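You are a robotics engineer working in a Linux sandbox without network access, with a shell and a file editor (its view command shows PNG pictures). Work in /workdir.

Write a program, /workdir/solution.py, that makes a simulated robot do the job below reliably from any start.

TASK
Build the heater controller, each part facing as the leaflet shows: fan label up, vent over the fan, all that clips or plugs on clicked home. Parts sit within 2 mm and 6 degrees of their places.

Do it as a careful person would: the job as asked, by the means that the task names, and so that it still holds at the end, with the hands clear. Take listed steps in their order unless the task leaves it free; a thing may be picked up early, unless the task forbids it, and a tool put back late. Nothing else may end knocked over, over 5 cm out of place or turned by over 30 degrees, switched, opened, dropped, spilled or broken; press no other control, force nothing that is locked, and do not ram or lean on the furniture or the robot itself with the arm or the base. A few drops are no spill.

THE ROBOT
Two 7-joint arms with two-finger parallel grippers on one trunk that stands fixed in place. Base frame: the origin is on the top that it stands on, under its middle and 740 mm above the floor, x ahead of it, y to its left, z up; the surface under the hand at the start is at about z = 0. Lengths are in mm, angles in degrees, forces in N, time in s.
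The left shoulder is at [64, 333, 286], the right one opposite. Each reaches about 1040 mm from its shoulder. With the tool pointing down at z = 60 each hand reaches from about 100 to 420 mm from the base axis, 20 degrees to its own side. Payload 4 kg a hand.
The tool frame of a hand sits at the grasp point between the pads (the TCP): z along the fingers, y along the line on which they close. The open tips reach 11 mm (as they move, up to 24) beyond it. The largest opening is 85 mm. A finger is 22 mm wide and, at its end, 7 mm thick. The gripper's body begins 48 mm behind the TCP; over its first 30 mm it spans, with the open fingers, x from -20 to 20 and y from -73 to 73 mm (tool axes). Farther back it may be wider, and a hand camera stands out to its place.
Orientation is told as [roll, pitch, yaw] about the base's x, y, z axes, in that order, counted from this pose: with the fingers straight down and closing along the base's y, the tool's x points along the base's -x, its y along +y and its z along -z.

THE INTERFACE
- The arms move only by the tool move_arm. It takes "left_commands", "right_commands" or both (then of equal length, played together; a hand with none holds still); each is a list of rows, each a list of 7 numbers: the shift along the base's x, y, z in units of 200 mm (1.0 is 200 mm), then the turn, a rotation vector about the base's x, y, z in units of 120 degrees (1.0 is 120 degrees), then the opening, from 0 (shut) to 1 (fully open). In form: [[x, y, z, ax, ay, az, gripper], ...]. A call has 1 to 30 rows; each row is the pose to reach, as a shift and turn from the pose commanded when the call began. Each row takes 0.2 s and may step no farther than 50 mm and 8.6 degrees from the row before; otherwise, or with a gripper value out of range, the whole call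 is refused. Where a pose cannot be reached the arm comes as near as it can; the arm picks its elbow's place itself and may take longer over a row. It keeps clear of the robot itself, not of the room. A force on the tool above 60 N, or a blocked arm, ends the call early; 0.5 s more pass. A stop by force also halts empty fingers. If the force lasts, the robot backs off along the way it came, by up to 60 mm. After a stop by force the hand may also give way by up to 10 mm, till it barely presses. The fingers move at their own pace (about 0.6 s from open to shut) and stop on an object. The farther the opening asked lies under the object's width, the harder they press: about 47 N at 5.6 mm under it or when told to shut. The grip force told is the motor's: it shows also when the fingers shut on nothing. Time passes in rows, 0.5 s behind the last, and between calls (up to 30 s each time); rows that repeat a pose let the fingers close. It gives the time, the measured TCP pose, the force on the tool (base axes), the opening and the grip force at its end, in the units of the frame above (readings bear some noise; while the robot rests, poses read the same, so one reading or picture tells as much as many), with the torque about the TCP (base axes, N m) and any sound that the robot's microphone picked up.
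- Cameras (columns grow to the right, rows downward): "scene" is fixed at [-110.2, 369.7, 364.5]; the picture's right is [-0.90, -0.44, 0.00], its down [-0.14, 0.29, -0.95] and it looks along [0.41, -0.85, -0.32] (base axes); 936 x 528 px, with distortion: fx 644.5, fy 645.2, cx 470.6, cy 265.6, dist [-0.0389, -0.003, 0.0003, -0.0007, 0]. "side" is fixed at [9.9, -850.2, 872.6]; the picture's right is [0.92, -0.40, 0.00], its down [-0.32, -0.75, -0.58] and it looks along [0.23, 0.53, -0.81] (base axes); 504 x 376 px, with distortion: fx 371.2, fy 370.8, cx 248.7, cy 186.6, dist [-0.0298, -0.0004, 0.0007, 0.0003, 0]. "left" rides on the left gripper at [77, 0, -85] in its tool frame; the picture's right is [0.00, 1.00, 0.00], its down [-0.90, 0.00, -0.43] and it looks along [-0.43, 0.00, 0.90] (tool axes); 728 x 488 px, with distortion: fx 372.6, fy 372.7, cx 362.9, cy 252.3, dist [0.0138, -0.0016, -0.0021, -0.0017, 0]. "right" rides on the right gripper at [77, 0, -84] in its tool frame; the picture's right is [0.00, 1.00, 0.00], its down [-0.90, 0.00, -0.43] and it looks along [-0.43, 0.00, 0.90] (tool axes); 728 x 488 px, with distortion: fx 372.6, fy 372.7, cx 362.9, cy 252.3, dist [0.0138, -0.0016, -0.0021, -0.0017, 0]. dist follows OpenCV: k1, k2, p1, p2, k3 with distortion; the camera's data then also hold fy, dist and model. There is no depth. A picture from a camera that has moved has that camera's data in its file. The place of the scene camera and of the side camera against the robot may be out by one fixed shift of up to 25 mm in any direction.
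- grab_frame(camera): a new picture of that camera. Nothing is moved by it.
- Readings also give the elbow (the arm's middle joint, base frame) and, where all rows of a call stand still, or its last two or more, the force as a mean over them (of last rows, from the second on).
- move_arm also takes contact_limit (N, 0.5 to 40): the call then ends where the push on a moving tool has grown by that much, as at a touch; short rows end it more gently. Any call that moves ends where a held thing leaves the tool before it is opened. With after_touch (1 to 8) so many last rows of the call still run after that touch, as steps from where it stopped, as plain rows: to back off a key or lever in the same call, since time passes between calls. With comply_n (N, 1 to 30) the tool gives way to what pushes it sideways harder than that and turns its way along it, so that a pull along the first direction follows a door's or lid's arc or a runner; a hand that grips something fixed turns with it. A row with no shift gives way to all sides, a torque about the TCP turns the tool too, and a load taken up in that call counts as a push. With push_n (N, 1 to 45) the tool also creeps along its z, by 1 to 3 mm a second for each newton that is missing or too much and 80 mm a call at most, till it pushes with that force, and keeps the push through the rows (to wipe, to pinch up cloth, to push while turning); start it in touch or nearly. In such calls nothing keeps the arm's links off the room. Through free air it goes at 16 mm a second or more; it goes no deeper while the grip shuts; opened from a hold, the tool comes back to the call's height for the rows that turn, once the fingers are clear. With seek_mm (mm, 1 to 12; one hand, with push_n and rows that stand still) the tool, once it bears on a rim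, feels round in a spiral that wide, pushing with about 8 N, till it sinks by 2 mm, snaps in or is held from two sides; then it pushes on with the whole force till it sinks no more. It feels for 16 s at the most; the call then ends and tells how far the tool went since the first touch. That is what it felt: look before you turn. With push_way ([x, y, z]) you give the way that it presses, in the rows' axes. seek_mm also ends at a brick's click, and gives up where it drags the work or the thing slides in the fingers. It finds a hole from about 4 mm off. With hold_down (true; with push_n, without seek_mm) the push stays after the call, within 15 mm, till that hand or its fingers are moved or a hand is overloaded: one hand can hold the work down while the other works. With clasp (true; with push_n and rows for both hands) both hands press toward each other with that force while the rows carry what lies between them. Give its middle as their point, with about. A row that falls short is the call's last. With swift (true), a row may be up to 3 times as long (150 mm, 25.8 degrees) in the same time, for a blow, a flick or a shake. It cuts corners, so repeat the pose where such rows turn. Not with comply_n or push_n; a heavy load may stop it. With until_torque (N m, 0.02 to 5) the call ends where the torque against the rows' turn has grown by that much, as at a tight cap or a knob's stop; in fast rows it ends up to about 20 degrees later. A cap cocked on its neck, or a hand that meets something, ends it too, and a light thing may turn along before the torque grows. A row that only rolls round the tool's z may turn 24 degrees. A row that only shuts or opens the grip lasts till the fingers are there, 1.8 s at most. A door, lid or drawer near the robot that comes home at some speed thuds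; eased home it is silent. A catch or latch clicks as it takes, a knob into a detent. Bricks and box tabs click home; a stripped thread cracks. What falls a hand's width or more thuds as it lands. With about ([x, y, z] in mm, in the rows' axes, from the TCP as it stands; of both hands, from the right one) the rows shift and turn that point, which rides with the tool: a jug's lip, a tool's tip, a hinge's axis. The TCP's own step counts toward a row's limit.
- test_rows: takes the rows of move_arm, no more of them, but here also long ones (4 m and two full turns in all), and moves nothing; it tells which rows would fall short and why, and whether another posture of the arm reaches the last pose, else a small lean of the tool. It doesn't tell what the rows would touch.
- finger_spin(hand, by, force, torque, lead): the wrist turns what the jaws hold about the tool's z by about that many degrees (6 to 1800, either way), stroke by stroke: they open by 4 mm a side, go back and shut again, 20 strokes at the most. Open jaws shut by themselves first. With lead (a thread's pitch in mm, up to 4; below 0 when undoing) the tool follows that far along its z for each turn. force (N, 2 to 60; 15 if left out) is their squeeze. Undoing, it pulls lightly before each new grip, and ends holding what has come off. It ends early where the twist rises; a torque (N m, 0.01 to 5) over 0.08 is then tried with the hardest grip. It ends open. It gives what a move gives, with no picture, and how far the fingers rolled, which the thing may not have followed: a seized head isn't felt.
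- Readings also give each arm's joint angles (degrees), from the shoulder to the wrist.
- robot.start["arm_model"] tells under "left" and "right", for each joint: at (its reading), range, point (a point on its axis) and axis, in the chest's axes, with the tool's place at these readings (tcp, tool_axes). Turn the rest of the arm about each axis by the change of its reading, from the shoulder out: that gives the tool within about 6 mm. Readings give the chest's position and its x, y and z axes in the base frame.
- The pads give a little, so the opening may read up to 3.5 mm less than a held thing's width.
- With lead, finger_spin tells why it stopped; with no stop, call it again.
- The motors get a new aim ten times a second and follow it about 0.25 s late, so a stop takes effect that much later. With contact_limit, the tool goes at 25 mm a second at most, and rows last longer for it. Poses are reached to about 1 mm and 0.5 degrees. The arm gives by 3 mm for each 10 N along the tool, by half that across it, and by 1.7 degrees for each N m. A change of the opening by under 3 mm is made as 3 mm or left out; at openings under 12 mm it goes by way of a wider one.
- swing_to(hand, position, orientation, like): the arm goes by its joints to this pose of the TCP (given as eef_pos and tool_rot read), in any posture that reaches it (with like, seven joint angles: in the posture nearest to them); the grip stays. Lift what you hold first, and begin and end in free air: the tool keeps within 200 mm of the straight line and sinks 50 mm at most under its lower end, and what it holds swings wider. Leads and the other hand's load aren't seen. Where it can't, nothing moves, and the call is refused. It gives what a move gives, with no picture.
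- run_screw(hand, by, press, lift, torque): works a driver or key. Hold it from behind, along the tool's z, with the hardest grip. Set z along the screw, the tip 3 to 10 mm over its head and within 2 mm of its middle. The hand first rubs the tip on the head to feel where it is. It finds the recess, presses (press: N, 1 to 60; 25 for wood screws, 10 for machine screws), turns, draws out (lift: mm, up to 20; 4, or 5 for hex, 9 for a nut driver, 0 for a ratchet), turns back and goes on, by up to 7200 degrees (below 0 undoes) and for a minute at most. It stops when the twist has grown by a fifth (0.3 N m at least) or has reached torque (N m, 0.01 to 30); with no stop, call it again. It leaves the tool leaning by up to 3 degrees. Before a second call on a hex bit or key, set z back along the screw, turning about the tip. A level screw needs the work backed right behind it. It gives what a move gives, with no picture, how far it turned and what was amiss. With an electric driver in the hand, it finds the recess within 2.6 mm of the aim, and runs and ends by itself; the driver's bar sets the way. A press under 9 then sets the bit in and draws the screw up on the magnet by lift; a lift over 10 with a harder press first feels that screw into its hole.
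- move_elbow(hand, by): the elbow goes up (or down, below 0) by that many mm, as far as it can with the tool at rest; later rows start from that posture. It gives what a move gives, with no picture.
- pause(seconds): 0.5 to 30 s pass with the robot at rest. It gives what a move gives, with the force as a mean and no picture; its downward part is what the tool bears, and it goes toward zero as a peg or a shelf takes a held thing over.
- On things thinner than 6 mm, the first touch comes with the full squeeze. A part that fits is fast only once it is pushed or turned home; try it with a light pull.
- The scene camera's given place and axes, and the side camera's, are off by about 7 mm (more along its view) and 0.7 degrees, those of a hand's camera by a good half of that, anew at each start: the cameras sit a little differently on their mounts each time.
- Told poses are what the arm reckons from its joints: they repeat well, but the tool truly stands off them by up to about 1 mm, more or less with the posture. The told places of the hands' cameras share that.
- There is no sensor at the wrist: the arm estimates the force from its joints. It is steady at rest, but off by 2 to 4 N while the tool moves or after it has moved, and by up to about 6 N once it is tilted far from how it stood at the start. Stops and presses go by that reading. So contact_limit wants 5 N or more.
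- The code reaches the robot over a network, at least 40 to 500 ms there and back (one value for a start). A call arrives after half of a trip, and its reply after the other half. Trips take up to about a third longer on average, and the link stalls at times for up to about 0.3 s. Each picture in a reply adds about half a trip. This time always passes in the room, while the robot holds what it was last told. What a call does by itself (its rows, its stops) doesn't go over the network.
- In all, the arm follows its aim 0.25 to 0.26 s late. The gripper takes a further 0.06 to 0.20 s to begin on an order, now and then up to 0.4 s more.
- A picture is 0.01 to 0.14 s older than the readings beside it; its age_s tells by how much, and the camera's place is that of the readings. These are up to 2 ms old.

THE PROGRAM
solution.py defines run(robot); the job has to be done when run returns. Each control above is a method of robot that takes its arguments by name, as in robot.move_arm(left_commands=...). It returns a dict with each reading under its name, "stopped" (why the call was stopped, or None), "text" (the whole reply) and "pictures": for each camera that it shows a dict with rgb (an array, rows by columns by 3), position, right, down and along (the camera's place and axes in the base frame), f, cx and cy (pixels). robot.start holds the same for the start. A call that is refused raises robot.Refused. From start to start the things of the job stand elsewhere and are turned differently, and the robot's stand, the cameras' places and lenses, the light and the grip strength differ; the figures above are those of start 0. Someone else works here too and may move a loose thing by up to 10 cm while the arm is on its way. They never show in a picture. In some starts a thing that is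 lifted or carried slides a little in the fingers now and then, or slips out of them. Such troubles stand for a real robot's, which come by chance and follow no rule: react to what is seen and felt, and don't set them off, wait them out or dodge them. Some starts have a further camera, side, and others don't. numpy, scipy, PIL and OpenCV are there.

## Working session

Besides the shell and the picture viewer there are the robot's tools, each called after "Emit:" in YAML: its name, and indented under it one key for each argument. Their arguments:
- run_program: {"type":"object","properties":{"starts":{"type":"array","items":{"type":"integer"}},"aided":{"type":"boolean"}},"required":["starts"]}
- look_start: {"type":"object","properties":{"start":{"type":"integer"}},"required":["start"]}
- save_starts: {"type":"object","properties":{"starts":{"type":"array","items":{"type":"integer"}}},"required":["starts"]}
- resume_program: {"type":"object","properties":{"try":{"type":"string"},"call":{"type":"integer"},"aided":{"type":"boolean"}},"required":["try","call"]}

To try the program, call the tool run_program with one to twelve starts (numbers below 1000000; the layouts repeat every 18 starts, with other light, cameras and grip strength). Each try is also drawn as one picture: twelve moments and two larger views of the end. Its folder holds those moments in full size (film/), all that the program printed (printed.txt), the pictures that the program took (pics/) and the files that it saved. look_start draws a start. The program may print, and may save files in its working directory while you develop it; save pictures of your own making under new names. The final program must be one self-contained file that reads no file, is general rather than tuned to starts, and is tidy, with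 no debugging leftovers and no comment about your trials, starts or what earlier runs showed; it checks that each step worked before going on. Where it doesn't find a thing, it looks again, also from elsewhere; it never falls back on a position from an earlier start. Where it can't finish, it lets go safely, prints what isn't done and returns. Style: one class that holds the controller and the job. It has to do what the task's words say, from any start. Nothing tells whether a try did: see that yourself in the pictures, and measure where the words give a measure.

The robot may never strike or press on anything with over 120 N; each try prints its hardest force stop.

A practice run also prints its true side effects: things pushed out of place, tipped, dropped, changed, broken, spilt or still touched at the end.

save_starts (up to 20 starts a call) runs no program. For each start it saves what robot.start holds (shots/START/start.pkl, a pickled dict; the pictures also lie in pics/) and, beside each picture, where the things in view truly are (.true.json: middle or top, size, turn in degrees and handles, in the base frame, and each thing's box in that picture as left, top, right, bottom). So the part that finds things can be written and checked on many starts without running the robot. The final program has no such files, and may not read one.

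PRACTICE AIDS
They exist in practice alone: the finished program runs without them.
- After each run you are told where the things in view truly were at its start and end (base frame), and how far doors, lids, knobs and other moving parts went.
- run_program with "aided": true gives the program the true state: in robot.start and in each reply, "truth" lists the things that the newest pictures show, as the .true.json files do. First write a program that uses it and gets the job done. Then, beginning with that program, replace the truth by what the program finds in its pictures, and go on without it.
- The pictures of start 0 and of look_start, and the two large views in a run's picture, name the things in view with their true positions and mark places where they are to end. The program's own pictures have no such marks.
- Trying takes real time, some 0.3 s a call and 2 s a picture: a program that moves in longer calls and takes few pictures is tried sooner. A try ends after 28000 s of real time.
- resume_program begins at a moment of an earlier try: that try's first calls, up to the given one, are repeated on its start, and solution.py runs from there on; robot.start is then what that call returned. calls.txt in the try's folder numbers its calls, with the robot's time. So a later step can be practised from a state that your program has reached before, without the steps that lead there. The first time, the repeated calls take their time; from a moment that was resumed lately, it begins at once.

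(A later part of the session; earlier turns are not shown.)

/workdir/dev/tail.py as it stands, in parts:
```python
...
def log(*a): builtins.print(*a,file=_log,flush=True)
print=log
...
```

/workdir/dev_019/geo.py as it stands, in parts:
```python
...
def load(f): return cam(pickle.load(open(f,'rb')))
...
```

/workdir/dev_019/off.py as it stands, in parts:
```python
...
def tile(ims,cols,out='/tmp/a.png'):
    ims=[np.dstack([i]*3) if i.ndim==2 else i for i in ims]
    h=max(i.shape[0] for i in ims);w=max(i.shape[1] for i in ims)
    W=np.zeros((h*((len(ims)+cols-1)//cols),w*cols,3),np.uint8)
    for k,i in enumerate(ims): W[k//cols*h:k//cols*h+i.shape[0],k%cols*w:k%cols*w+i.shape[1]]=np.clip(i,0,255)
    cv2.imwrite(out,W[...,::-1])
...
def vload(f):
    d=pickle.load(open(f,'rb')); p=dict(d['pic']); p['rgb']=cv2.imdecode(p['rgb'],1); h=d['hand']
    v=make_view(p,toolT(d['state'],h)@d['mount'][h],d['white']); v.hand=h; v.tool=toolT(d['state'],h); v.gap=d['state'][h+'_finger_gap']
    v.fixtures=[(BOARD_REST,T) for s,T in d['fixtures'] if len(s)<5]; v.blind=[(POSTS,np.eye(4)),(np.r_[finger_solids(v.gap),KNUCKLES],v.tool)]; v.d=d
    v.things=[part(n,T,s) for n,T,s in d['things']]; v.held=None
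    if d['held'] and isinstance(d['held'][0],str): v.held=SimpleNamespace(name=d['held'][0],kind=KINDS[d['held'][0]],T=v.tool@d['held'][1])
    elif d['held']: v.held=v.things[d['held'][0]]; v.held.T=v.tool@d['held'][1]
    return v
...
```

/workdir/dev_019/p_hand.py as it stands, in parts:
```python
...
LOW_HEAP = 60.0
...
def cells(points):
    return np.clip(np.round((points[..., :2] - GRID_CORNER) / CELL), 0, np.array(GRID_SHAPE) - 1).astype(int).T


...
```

View /tmp/a.png

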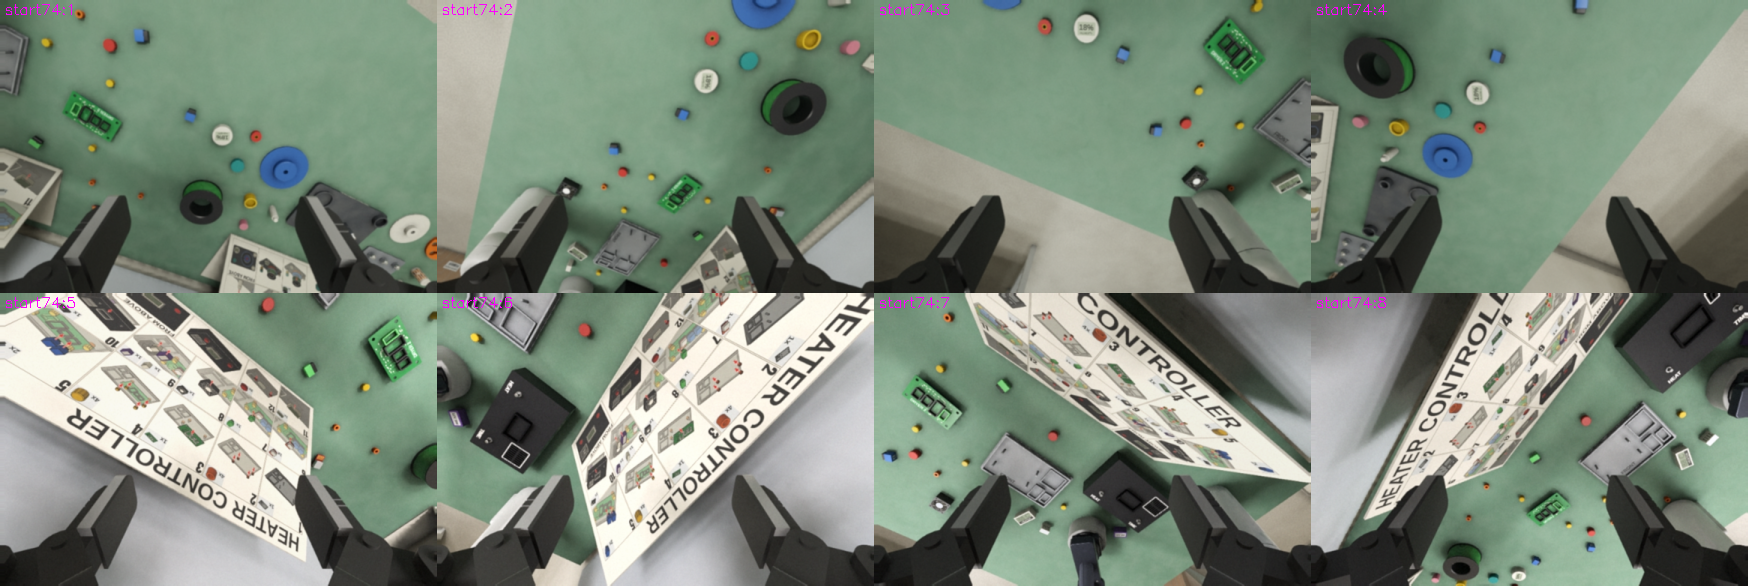

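```bash
cd /workdir && cat dev/gm.py; python3 - <<'EOF'
exec(open('dev/off.py').read())
g,on=pickle.load(open('runs/019_start74/ground.pkl','rb'))
v=vload('runs/019_start74/v174.pkl')
im=np.dstack([np.clip(g,0,305)/305*255,cv2.resize(on.astype(np.uint8),g.shape[::-1],interpolation=0)*90,(g==LOW_HEAP)*200]).astype(np.uint8).copy()
for t in v.things:
    i,j=cells(t.T[:3,3]); cv2.circle(im,(int(j),int(i)),5,(255,255,255),1)
im=im[::-1,::-1][80:760,150:1150]
ims=[im]+[vload(f'runs/019_start74/v{k}.pkl').rgb for k in (171,172,173)]
tile([cv2.resize(np.float32(i),(728,488)) for i in ims],2)
EOF
```

```text
exec(open('dev/off.py').read())
ims=[]
for d in sys.argv[1:]:
    g,ob=pickle.load(open(d+'/ground.pkl','rb')); 
    im=np.dstack([np.clip(g*.8,0,255),cv2.resize(ob.astype(np.uint8)*70,g.shape[::-1],interpolation=0),(g>1000)*160]).astype(np.uint8).copy()
    v=pickle.load(open(sorted(glob.glob(d+'/v*.pkl'))[min(8,len(glob.glob(d+'/v*.pkl'))-1)],'rb'))
    for n,T,s in v['things']:
        c=cv2.convexHull(cells(apply(T,corners(KINDS[n].solids))).T[:,::-1].astype(np.int32).copy()); cv2.polylines(im,[c],True,(255,255,255),3)
    for s in SHOULDERS.values(): 
        cv2.circle(im,tuple(int(x) for x in cells(s)[::-1]),30,(255,255,0),-1); cv2.circle(im,tuple(int(x) for x in cells(s)[::-1]),int(400/1.5),(255,255,0),2)
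    ims.append(cv2.resize(im[::-1,::-1],None,fx=.35,fy=.35,interpolation=cv2.INTER_AREA))
tile(ims,3)
```

View /tmp/a.png

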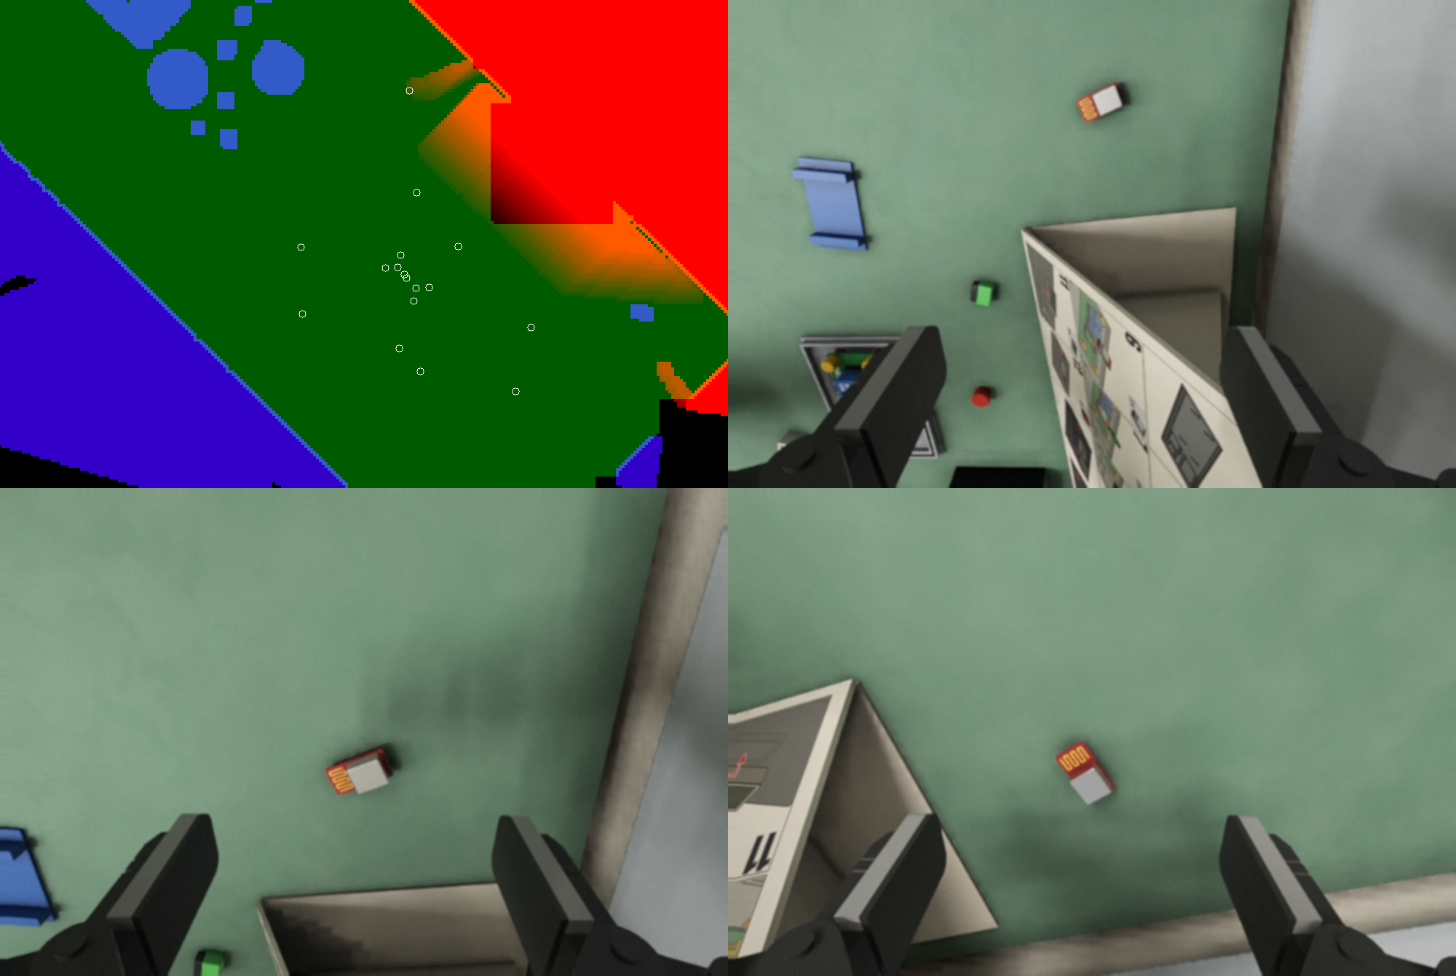

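```bash
cd /workdir && sed -n 408,430p runs/019_start49/calls.txt | cut -c1-260; grep -h "push" runs/019_start49/log.txt | tail -6 | cut -c1-420; sed -n 150,156p runs/019_start40/log.txt | cut -c1-420; python3 - <<'EOF'
import pickle
for r,k in (('49',40),('49',41),('40',54)):
    d=pickle.load(open(f'runs/019_start{r}/v{k:03d}.pkl','rb')); s=d['state']; print(r,s['left_joint angles'],s['left_eef_pos'],s['left_tool_rot'],s['left_elbow'],s['right_eef_pos'],s['right_elbow'])
EOF
grep -l "was blocked" runs/01[2-9]*/log.txt
```

```text
408 521.2 s move_arm
409 522.4 s move_arm
410 523.6 s move_arm
411 524.4 s move_arm
412 525.3 s move_arm
413 526.1 s move_arm
414 526.9 s move_arm
415 527.7 s move_arm
416 528.5 s move_arm
417 529.3 s move_arm
418 530.1 s move_arm
419 531.0 s move_arm
420 531.8 s move_arm
421 532.6 s move_arm
422 533.4 s move_arm
423 534.2 s move_arm
424 535.0 s move_arm
425 535.9 s move_arm
426 536.7 s move_arm
427 537.5 s move_arm
428 538.8 s move_arm
429 539.8 s move_arm
430 539.9 s test_rows
  push [ 0.25 -0.14] 7.3:-1 4.5:0 2.3:0 1.4:3 1.3:5 1.3:8 1.3:11 1.2:13(-2,5) 1.2:16(-2,5) 1.1:19(-2,6) 1.1:21(-2,6) -0.0:22(-2,7)<snap> | left [-0.35  0.16  0.05] [-1. -1.  1.]
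  push [0.54 0.25] 6.9:0 4.5:1 2.3:1 0.9:4 0.8:7 0.8:10 0.7:12 0.6:15(-1,5) -0.3:16(-1,4)<snap> | left [ 0.44 -0.35 -0.29] [-1.  0.  3.]
  push [0.21 0.01] 7.4:-0 4.9:1 2.6:0 0.1:3 0.1:9 -0.1:15 -1.3:19<snap> | left [ 0.71 -0.19 -1.24] [-2. -1.  1.]
  push [ 0.1  -0.27] 6.8:1 5.6:3 2.2:1 0.2:2 -0.0:10 -1.0:14<snap> | left [ 0.4   0.23 -1.01] [0. 1. 1.]
  push 4.8:0 3.1:-0 1.0:-1 0.1:2 -0.0:8 | left [-0.75 -0.03  0.08] [ 1.  1. -1.]
  push [-0.93 -0.11] 7.2:1 6.9:4 6.2:6 6.0:8 5.7:10(-0,5) 5.5:12(-0,4) 4.9:14(0,5) 4.6:17(-1,6) 4.5:19(-1,6) 3.8:20(-1,5) 3.8:22(-1,6) 3.7:25(-1,6) 3.5:28(-1,7) | left [ 0.37 -0.41  4.  ] [-0. -0.  1.]
   #604 t=765.3 {} [325.7, -263.6, 69.4] F [-0.2, -0.4, 0.5] gap 0.0 STOP: None  
   #605 t=766.6 {} [325.3, -263.4, 69.9] F [0.7, -0.6, 0.4] gap 0.0 STOP: None  
   #606 t=767.5 {} [325.4, -263.3, 67.7] F [0.9, -1.6, 1.1] gap 0.0 STOP: None  
   #607 t=768.6 {} [325.6, -263.9, 66.9] F [-0.8, 0.5, 6.8] gap 0.0 STOP: None  
   #608 t=769.6 {} [325.6, -263.9, 66.9] F [-0.4, 0.7, 9.3] gap 0.0 STOP: None  
   #609 t=770.5 {} [325.6, -263.9, 66.8] F [-0.8, 1.8, 12.1] gap 0.0 STOP: None  
   #610 t=771.4 {} [325.6, -264.0, 66.7] F [-1.4, 3.0, 15.0] gap 0.0 STOP: None  
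49 [69.1, 64.9, -20.0, 37.6, 17.4, 73.2, 11.8] [240.7, -363.9, 103.2] [-0.3, 6.3, 87.0] [201.2, -23.2, 466.0] [60.0, -788.6, 229.9] [113.0, -505.0, 664.8]
49 [69.3, 65.2, -19.5, 36.8, 16.7, 73.8, 12.2] [241.0, -364.4, 103.1] [-0.1, 6.2, 87.0] [200.2, -24.0, 464.9] [59.9, -788.4, 229.7] [113.0, -505.0, 664.8]
40 [63.5, 56.4, -5.2, 53.9, 4.7, 70.2, 22.2] [325.4, -255.5, 102.3] [0.1, -0.3, 89.8] [221.0, 18.9, 519.1] [60.3, -790.1, 229.8] [102.0, -504.9, 666.1]
runs/015_start2/log.txt
runs/017_start38/log.txt
runs/019_start40/log.txt
runs/019_start49/log.txt
```

```bash
cd /workdir && sed -n 157,175p runs/019_start40/log.txt | cut -c1-200; grep -c . runs/019_start49/log.txt; grep -n "gap 0.0 STOP: None" runs/019_start49/log.txt | tail -24 | cut -c1-140; grep -B3 "was blocked" runs/015_start2/log.txt | head -12 | cut -c1-260; python3 - <<'EOF'
import re,glob,collections,numpy as np
D=collections.defaultdict(list)
for f in glob.glob('runs/01[2-9]*/log.txt'):
    cur=None
    for l in open(f):
        m=re.match(r'== (\w+)',l)
        if m: cur=m[1]
        if l.startswith('  push') and '<snap>' in l:
            F=[int(x) for x in re.findall(r':(-?\d+)',l.split('|')[0])]; D[cur].append(max(F))
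for k,v in D.items(): print(k,len(v),np.percentile(v,[10,50,90,100]))
EOF
```

```text
   #611 t=772.3 {} [325.7, -264.0, 66.7] F [-2.4, 3.2, 17.6] gap 0.0 STOP: None  
   #612 t=773.2 {} [325.7, -263.9, 66.7] F [-1.6, 2.8, 19.9] gap 0.0 STOP: None  
   #613 t=774.2 {} [325.7, -264.0, 66.6] F [-2.1, 4.0, 22.7] gap 0.0 STOP: None  
   #614 t=775.1 {} [325.7, -263.9, 66.6] F [-1.9, 4.4, 26.2] gap 0.0 STOP: None  
   #615 t=776.0 {} [325.7, -264.0, 66.6] F [-2.4, 5.6, 29.3] gap 0.0 STOP: None  
   #616 t=776.9 {} [325.7, -264.0, 66.5] F [-2.1, 5.5, 31.6] gap 0.0 STOP: None  
   #617 t=777.8 {} [325.7, -264.0, 66.5] F [-3.1, 6.0, 34.4] gap 0.0 STOP: None  
   #618 t=778.8 {} [325.7, -264.0, 66.5] F [-2.7, 6.0, 36.4] gap 0.0 STOP: None  
   #619 t=779.6 {} [325.7, -264.0, 66.5] F [-2.3, 6.0, 38.6] gap 0.0 STOP: None  
   #620 t=780.6 {} [325.6, -264.0, 66.4] F [-2.2, 6.4, 42.4] gap 0.0 STOP: None  
   #621 t=781.5 {} [325.7, -264.1, 66.4] F [-3.2, 6.5, 45.1] gap 0.0 STOP: None  
   #622 t=782.4 {} [325.5, -264.1, 66.0] F [-2.7, 6.3, 47.4] gap 0.0 STOP: None  
   #623 t=783.4 {} [325.5, -264.1, 66.0] F [-2.3, 6.1, 49.7] gap 0.0 STOP: None  
   #624 t=785.5 {} [325.4, -264.0, 66.4] F [-0.6, -0.7, 2.4] gap 0.0 STOP: None  
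  push 4.4:1 4.3:7 4.2:11 3.9:14(-1,4) 3.8:16 4.0:18(-1,4) 3.3:20 3.3:23 3.0:25(-2,4) 3.0:28(-2,4) 3.0:31(-2,5) 2.9:33(-2,5) 2.8:35(-2,4) 2.7:38(-3,5) 2.3:40(-3,5) 2.3:42(-3,5) 2.2:45(-4,5) 2.1:48(-3,
   #625 t=786.4 {} [325.8, -262.8, 98.1] F [0.1, -0.3, -0.5] gap 0.0 STOP: None  
   #627 t=788.4 {} [329.9, -262.1, 82.2] F [-0.3, -0.1, -0.1] gap 0.0 STOP: None  
   #628 t=790.0 {'contact_limit': 15} [329.8, -262.4, 70.0] F [0.4, -0.7, 1.2] gap 0.0 STOP: None  
   #629 t=790.9 {} [329.8, -262.3, 67.9] F [0.0, -1.0, 1.1] gap 0.0 STOP: None  
231
191:   #525 t=629.4 {} [239.2, -376.7, 82.5] F [0.9, 0.3, -1.0] gap 0.0 STOP: None  
192:   #526 t=630.9 {'contact_limit': 15} [240.2, -376.8, 70.1] F [0.2, 0.4, -0.8] gap 0.0 STOP: None  
193:   #527 t=632.9 {} [239.7, -376.0, 68.8] F [0.4, -0.1, -0.7] gap 0.0 STOP: None  
194:   #528 t=634.1 {} [239.4, -376.5, 69.1] F [0.4, -0.2, -0.7] gap 0.0 STOP: None  
195:   #529 t=634.9 {} [239.5, -377.0, 66.4] F [-0.2, -0.3, 4.3] gap 0.0 STOP: None  
196:   #530 t=635.7 {} [239.5, -377.0, 66.3] F [-0.7, 0.7, 6.8] gap 0.0 STOP: None  
197:   #531 t=636.5 {} [239.5, -377.0, 66.3] F [-1.1, 2.0, 9.1] gap 0.0 STOP: None  
198:   #532 t=637.4 {} [239.5, -377.0, 66.2] F [-1.3, 3.3, 11.5] gap 0.0 STOP: None  
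199:   #533 t=638.2 {} [239.6, -377.1, 66.2] F [-1.7, 4.5, 14.0] gap 0.0 STOP: None  
200:   #534 t=639.0 {} [239.6, -377.0, 66.1] F [-1.1, 4.0, 16.0] gap 0.0 STOP: None  
201:   #535 t=639.8 {} [239.6, -377.1, 66.1] F [-1.6, 5.4, 18.5] gap 0.0 STOP: None  
202:   #536 t=640.6 {} [239.6, -377.0, 66.1] F [-1.5, 5.1, 21.7] gap 0.0 STOP: None  
203:   #537 t=641.4 {} [239.6, -377.1, 66.1] F [-1.8, 6.2, 24.0] gap 0.0 STOP: None  
204:   #538 t=642.2 {} [239.5, -377.1, 66.1] F [-1.5, 5.2, 26.0] gap 0.0 STOP: None  
205:   #539 t=643.0 {} [239.5, -377.0, 66.0] F [-1.2, 5.1, 28.1] gap 0.0 STOP: None  
206:   #540 t=643.9 {} [239.5, -377.1, 66.0] F [-1.4, 6.3, 30.8] gap 0.0 STOP: None  
207:   #541 t=644.7 {} [239.5, -377.1, 66.0] F [-1.5, 6.6, 33.3] gap 0.0 STOP: None  
208:   #542 t=645.5 {} [239.5, -377.0, 66.0] F [-0.9, 5.9, 35.1] gap 0.0 STOP: None  
209:   #543 t=646.3 {} [239.5, -377.1, 65.9] F [-1.4, 7.0, 37.7] gap 0.0 STOP: None  
210:   #544 t=647.1 {} [239.5, -377.1, 65.9] F [-1.8, 5.7, 39.2] gap 0.0 STOP: None  
227:   #546 t=649.5 {} [239.3, -377.4, 106.3] F [1.4, 0.1, -0.9] gap 0.0 STOP: None  
228:   #548 t=654.3 {} [479.0, 157.7, 192.7] F [1.0, -0.7, -0.2] gap 0.0 STOP: None  
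229:   #549 t=659.7 {} [282.3, 655.1, 230.0] F [0.6, 0.3, 0.4] gap 0.0 STOP: None  
230:   #550 t=661.9 {} [59.3, 789.9, 230.2] F [1.5, -0.3, -0.2] gap 0.0 STOP: None  
   test_rows: left hand would fall short: row 21, 22, 23, 24, 25, 26, 27, 28, 29, 30 (row 21: the arm would meet the other arm; short by 20.0 mm and 2.0 degrees; another posture of the arm reaches the last pose)
   test_rows: left hand would fall short: row 20, 21, 22, 23, 24, 25, 26, 27, 28, 29, 30 (row 20: the arm would meet the other arm; short by 10.0 mm and 1.0 degrees; another posture of the arm reaches the last pose
   test_rows: left hand would fall short: row 22, 23, 24, 25, 26, 27, 28, 29, 30 (row 22: the arm would meet the other arm; short by 29.0 mm and 3.0 degrees; another posture of the arm reaches the last pose)
   #429 t=649.8 {} [379.4, 70.5, 238.3] F [-0.2, 2.6, -0.3] gap 84.8 STOP: stopped in row 9 (left hand): the arm was blocked (hand on the other arm); the commanded pose is now the measu  
  TROUBLE the left arm was stopped: stopped in row 9 (left hand): the arm was blocked (hand on the other arm); the commanded pose is now the measured one
clip 175 [15. 22. 28. 35.]
relay 78 [20. 24. 35. 50.]
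radio 34 [21.3 27.  33.  36. ]
plug 38 [12. 17. 23. 25.]
hood 30 [23.  28.5 36.  40. ]
display 30 [18. 25. 30. 31.]
knob 60 [15.8 21.  27.2 32. ]
```

```bash
cd /workdir && ls && wc -l dev/p_*.py dev/tail.py
```

```text
dev
dev_012
dev_015
dev_017
dev_018
dev_019
pics
runs
shots
solution.py
start0
   396 dev/p_find.py
   321 dev/p_hand.py
    56 dev/p_head.py
   786 dev/p_job.py
    91 dev/p_parts.py
   290 dev/p_vision.py
   120 dev/tail.py
  2060 total
```

```bash
cd /workdir && cat dev/p_head.py dev/p_parts.py
```

```text
from contextlib import suppress
from functools import lru_cache
from itertools import islice, product
from types import SimpleNamespace

import cv2
import numpy as np
from scipy.spatial.distance import cdist
from scipy.spatial.transform import Rotation

# Materials: the colour of a face that looks up and of one that does not, with the bench balanced.
MATERIALS = {
    'bench': ((120, 150, 125), (120, 150, 125)),
    'unknown': ((0, 0, 0), (0, 0, 0)),
    'grey': ((160, 161, 160), (56, 57, 57)),
    'black': ((55, 55, 55), (24, 28, 24)),
    'hole': ((35, 25, 20), (25, 20, 16)),
    'finger': ((130, 130, 120), (130, 130, 120)),
    'white': ((235, 232, 220), (86, 90, 76)),
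    'metal': ((205, 202, 195), (92, 88, 78)),
    'orange': ((222, 124, 62), (80, 40, 14)),
    'yellow': ((231, 200, 62), (80, 70, 19)),
    'red': ((209, 67, 58), (68, 26, 20)),
    'blue': ((76, 120, 193), (31, 50, 72)),
    'purple': ((140, 105, 178), (38, 29, 54)),
    'lime': ((125, 222, 128), (38, 88, 43)),
    'laminate': ((60, 146, 79), (20, 55, 28)),
    'lcd': ((145, 154, 128), (58, 64, 48)),
    'copper': ((217, 143, 77), (84, 52, 24)),
}
MATERIAL = {name: k for k, name in enumerate(MATERIALS)}
UNKNOWN = MATERIAL['unknown']
COLOURS = np.array([top for top, _ in MATERIALS.values()], float)
FEATURES = np.array([[0.2, 0.7, 0.3], [0.2, -0.7, 0.3], [0.2, 0.0, -0.6]], np.float32)
PALETTE = np.array([c for top, side in MATERIALS.values() for c in (side, top)], float)
SHADES = PALETTE @ FEATURES
CUBE = np.array([[x, y, z] for x in (-1, 1) for y in (-1, 1) for z in (-1, 1)])
RING = np.array([[np.cos(a), np.sin(a), z] for a in np.arange(16) * np.pi / 8 for z in (-1, 1)])
LATTICE = np.stack(np.meshgrid(*[[-0.4, -0.13, 0.13, 0.4]] * 3), -1).reshape(-1, 3)
MOUNT_SPREAD = np.array([8, 8, 8, 2, 2, 2])
ON_BENCH = np.eye(6)[[0, 1, 5]]


def box(material, width, depth, z0, z1, x=0.0, y=0.0):
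    return [[x, y, (z0 + z1) / 2, width / 2, depth / 2, (z1 - z0) / 2, 0, MATERIAL[material]]]


def rod(material, diameter, z0, z1, x=0.0, y=0.0):
    return [[x, y, (z0 + z1) / 2, diameter / 2, diameter / 2, (z1 - z0) / 2, 1, MATERIAL[material]]]


def fence(material, width, depth, wall, z0, z1, x=0.0, y=0.0):
    return [solid for s in (1, -1) for solid in
            box(material, width, wall, z0, z1, x, y + s * (depth - wall) / 2)
            + box(material, wall, depth, z0, z1, x + s * (width - wall) / 2, y)]



def kind(solids, host, seats, turns, grips, tip, entry, floor=0.0, centre=(0, 0), snaps=True):
    """A part. Its seats are told in its host's frame; turns is how many turns about its z look alike.
    grips maps the directions in which the fingers may close to its width; they meet it at centre,
    their tips at height tip and above floor. entry is how far above a seat it first touches."""
    return SimpleNamespace(solids=np.array(solids, float), host=host, seats=seats, count=len(seats) or 1, turns=turns,
                           grips=grips, point=np.array([*centre, tip], float), entry=entry, floor=floor, snaps=snaps)


def all_round(width):
    return dict.fromkeys(range(0, 360, 15), width)


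def two_ways(along_x, along_y):
    return {0: along_x, 90: along_y, 180: along_x, 270: along_y}


def one_way(along_y):
    return {90: along_y, 270: along_y}


ROUND = 360
PINS = [(x, y) for x in (-73, 17) for y in (21, -21)]
HOLES = [(x + 28, y) for x, y in PINS]
SHAFTS = [(-62, -30), (62, -30)]
# The parts in the leaflet's order. The base's x points to the fan, its y away from the front.
KINDS = {
    'base': kind(
        box('grey', 187, 119, 0, 5) + fence('grey', 180.3, 112.1, 3.2, 5, 12)
        + fence('grey', 47, 47, 3.2, 5, 11.3, 59, 26) + fence('grey', 26.9, 40.9, 3.2, 5, 11.3, 47, -30)
        + fence('grey', 20, 30.7, 3.2, 5, 11.3, 75, -30)
        + [solid for x, y in PINS for solid in rod('grey', 4.9, 5, 24, x, y)],
        None, [], 1, {}, tip=0, entry=0),
    'spacer': kind(
        rod('orange', 12, 0, 10) + rod('hole', 5.3, -0.05, 10.05),
        'base', [(x, y, 5) for x, y in PINS], ROUND, all_round(12), tip=3.5, entry=18.5, snaps=False),
    'board': kind(
        box('laminate', 104, 56, 0, 2)
        + fence('black', 17.2, 21.1, 2.4, 2, 8.7, -29) + fence('black', 17.2, 21.1, 2.4, 2, 8.7, -9)
        + fence('black', 19.3, 33.1, 2.4, 2, 8.7, 12) + fence('lime', 14.2, 25.2, 2.4, 2, 8.7, 30.6)
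        + [solid for x, y in HOLES for solid in rod('hole', 5.7, -0.05, 2.05, x, y)],
        'base', [(-28, 0, 15)], 1, one_way(33.1), tip=3.5, entry=8.5, floor=2, centre=(11, 0), snaps=False),
    'clip': kind(
        rod('yellow', 13, 0, 11.5) + rod('hole', 5, -0.05, 0),
        'base', [(x, y, 17) for x, y in PINS], ROUND, all_round(13), tip=4, entry=6.5),
    'relay': kind(
        box('black', 12, 16, 0, 7) + box('blue', 16, 19, 7, 22),
        'board', [(-29, 0, 2), (-9, 0, 2)], 2, two_ways(16, 19), tip=13, entry=7, floor=11.6),
    'radio': kind(
        box('black', 14, 28, 0, 7.5) + box('red', 18, 34, 7.5, 9.1) + box('metal', 16, 18, 9.1, 17, 0, -5)
        + box('copper', 14, 9, 9.1, 9.2, 0, 11),
        'board', [(12, 0, 2)], 1, one_way(18), tip=10.5, entry=7, floor=9.1, centre=(0, -5)),
    'plug': kind(
        box('black', 9, 20, 0, 7) + box('lime', 12, 22, 7, 20),
        'board', [(30.6, 0, 2)], 2, two_ways(12, 22), tip=13, entry=7, floor=11.6),
    'fan': kind(
        box('black', 40, 40, 0, 20) + rod('white', 15.6, 20, 20.1),
        'base', [(59, 26, 5)], 4, two_ways(40, 40), tip=9.5, entry=7, floor=7, snaps=False),
    'sensor': kind(
        box('white', 13, 24, 0, 24)
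        + [box('hole', 13.1, 3.2, z, z + 2, 0, y)[0] for y in (-7.5, -2.5, 2.5, 7.5) for z in (10, 14, 18)],
        'base', [(75, -30, 5)], 2, two_ways(13, 24), tip=11, entry=7, floor=7, snaps=False),
    'power': kind(
        box('purple', 20, 34, 0, 21) + box('white', 13, 28, 21, 21.1),
        'base', [(47, -30, 5)], 2, two_ways(20, 34), tip=10, entry=7, floor=7, snaps=False),
    'hood': kind(
        box('black', 187, 119, 0, 42) + fence('black', 56.4, 34.5, 3, 42, 50)
        + fence('white', 46.3, 42.3, 1.7, 42, 42.1, 61, 26)
        + [solid for x, y in SHAFTS for solid in rod('metal', 10, 42, 44, x, y) + rod('metal', 5.7, 44, 52, x, y)],
        'base', [(0, 0, 5)], 1, two_ways(56.4, 34.5), tip=43.5, entry=7, floor=42),
    'display': kind(
        box('white', 50, 28, 0, 19) + box('lcd', 44, 22, 19, 19.1) + box('black', 44, 8, 19, 19.12, 0, -7),
        'hood', [(0, 0, 42)], 1, two_ways(50, 28), tip=10.5, entry=8, floor=8),
    'knob': kind(
        rod('red', 20, 0, 14) + rod('hole', 6, -0.05, 0),
        'hood', [(x, y, 44) for x, y in SHAFTS], ROUND, all_round(20), tip=4, entry=8),
}
# The board is handed over on a rest, and the relays and the plug on their sides.
BOARD_REST = np.array(box('blue', 80, 44, -13, -10) + box('blue', 8, 44, -10, 0, 30) + box('blue', 8, 44, -10, 0, -30))
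LYING = ('relay', 'plug')
# Wide parts stay face up wherever they land.
WIDE = ('base', 'board', 'hood')
# These only rest in their pockets till the hood is on.
POCKETED = ('fan', 'sensor', 'power')


def part(name, T, seat=None, doubtful=False, **notes):
    """A part that stands at T. A doubtful one may be something else, or lie another way up."""
    return SimpleNamespace(name=name, kind=KINDS[name], T=T, seat=seat, doubtful=doubtful, inspected=False,
                           checked=False, **notes)
```

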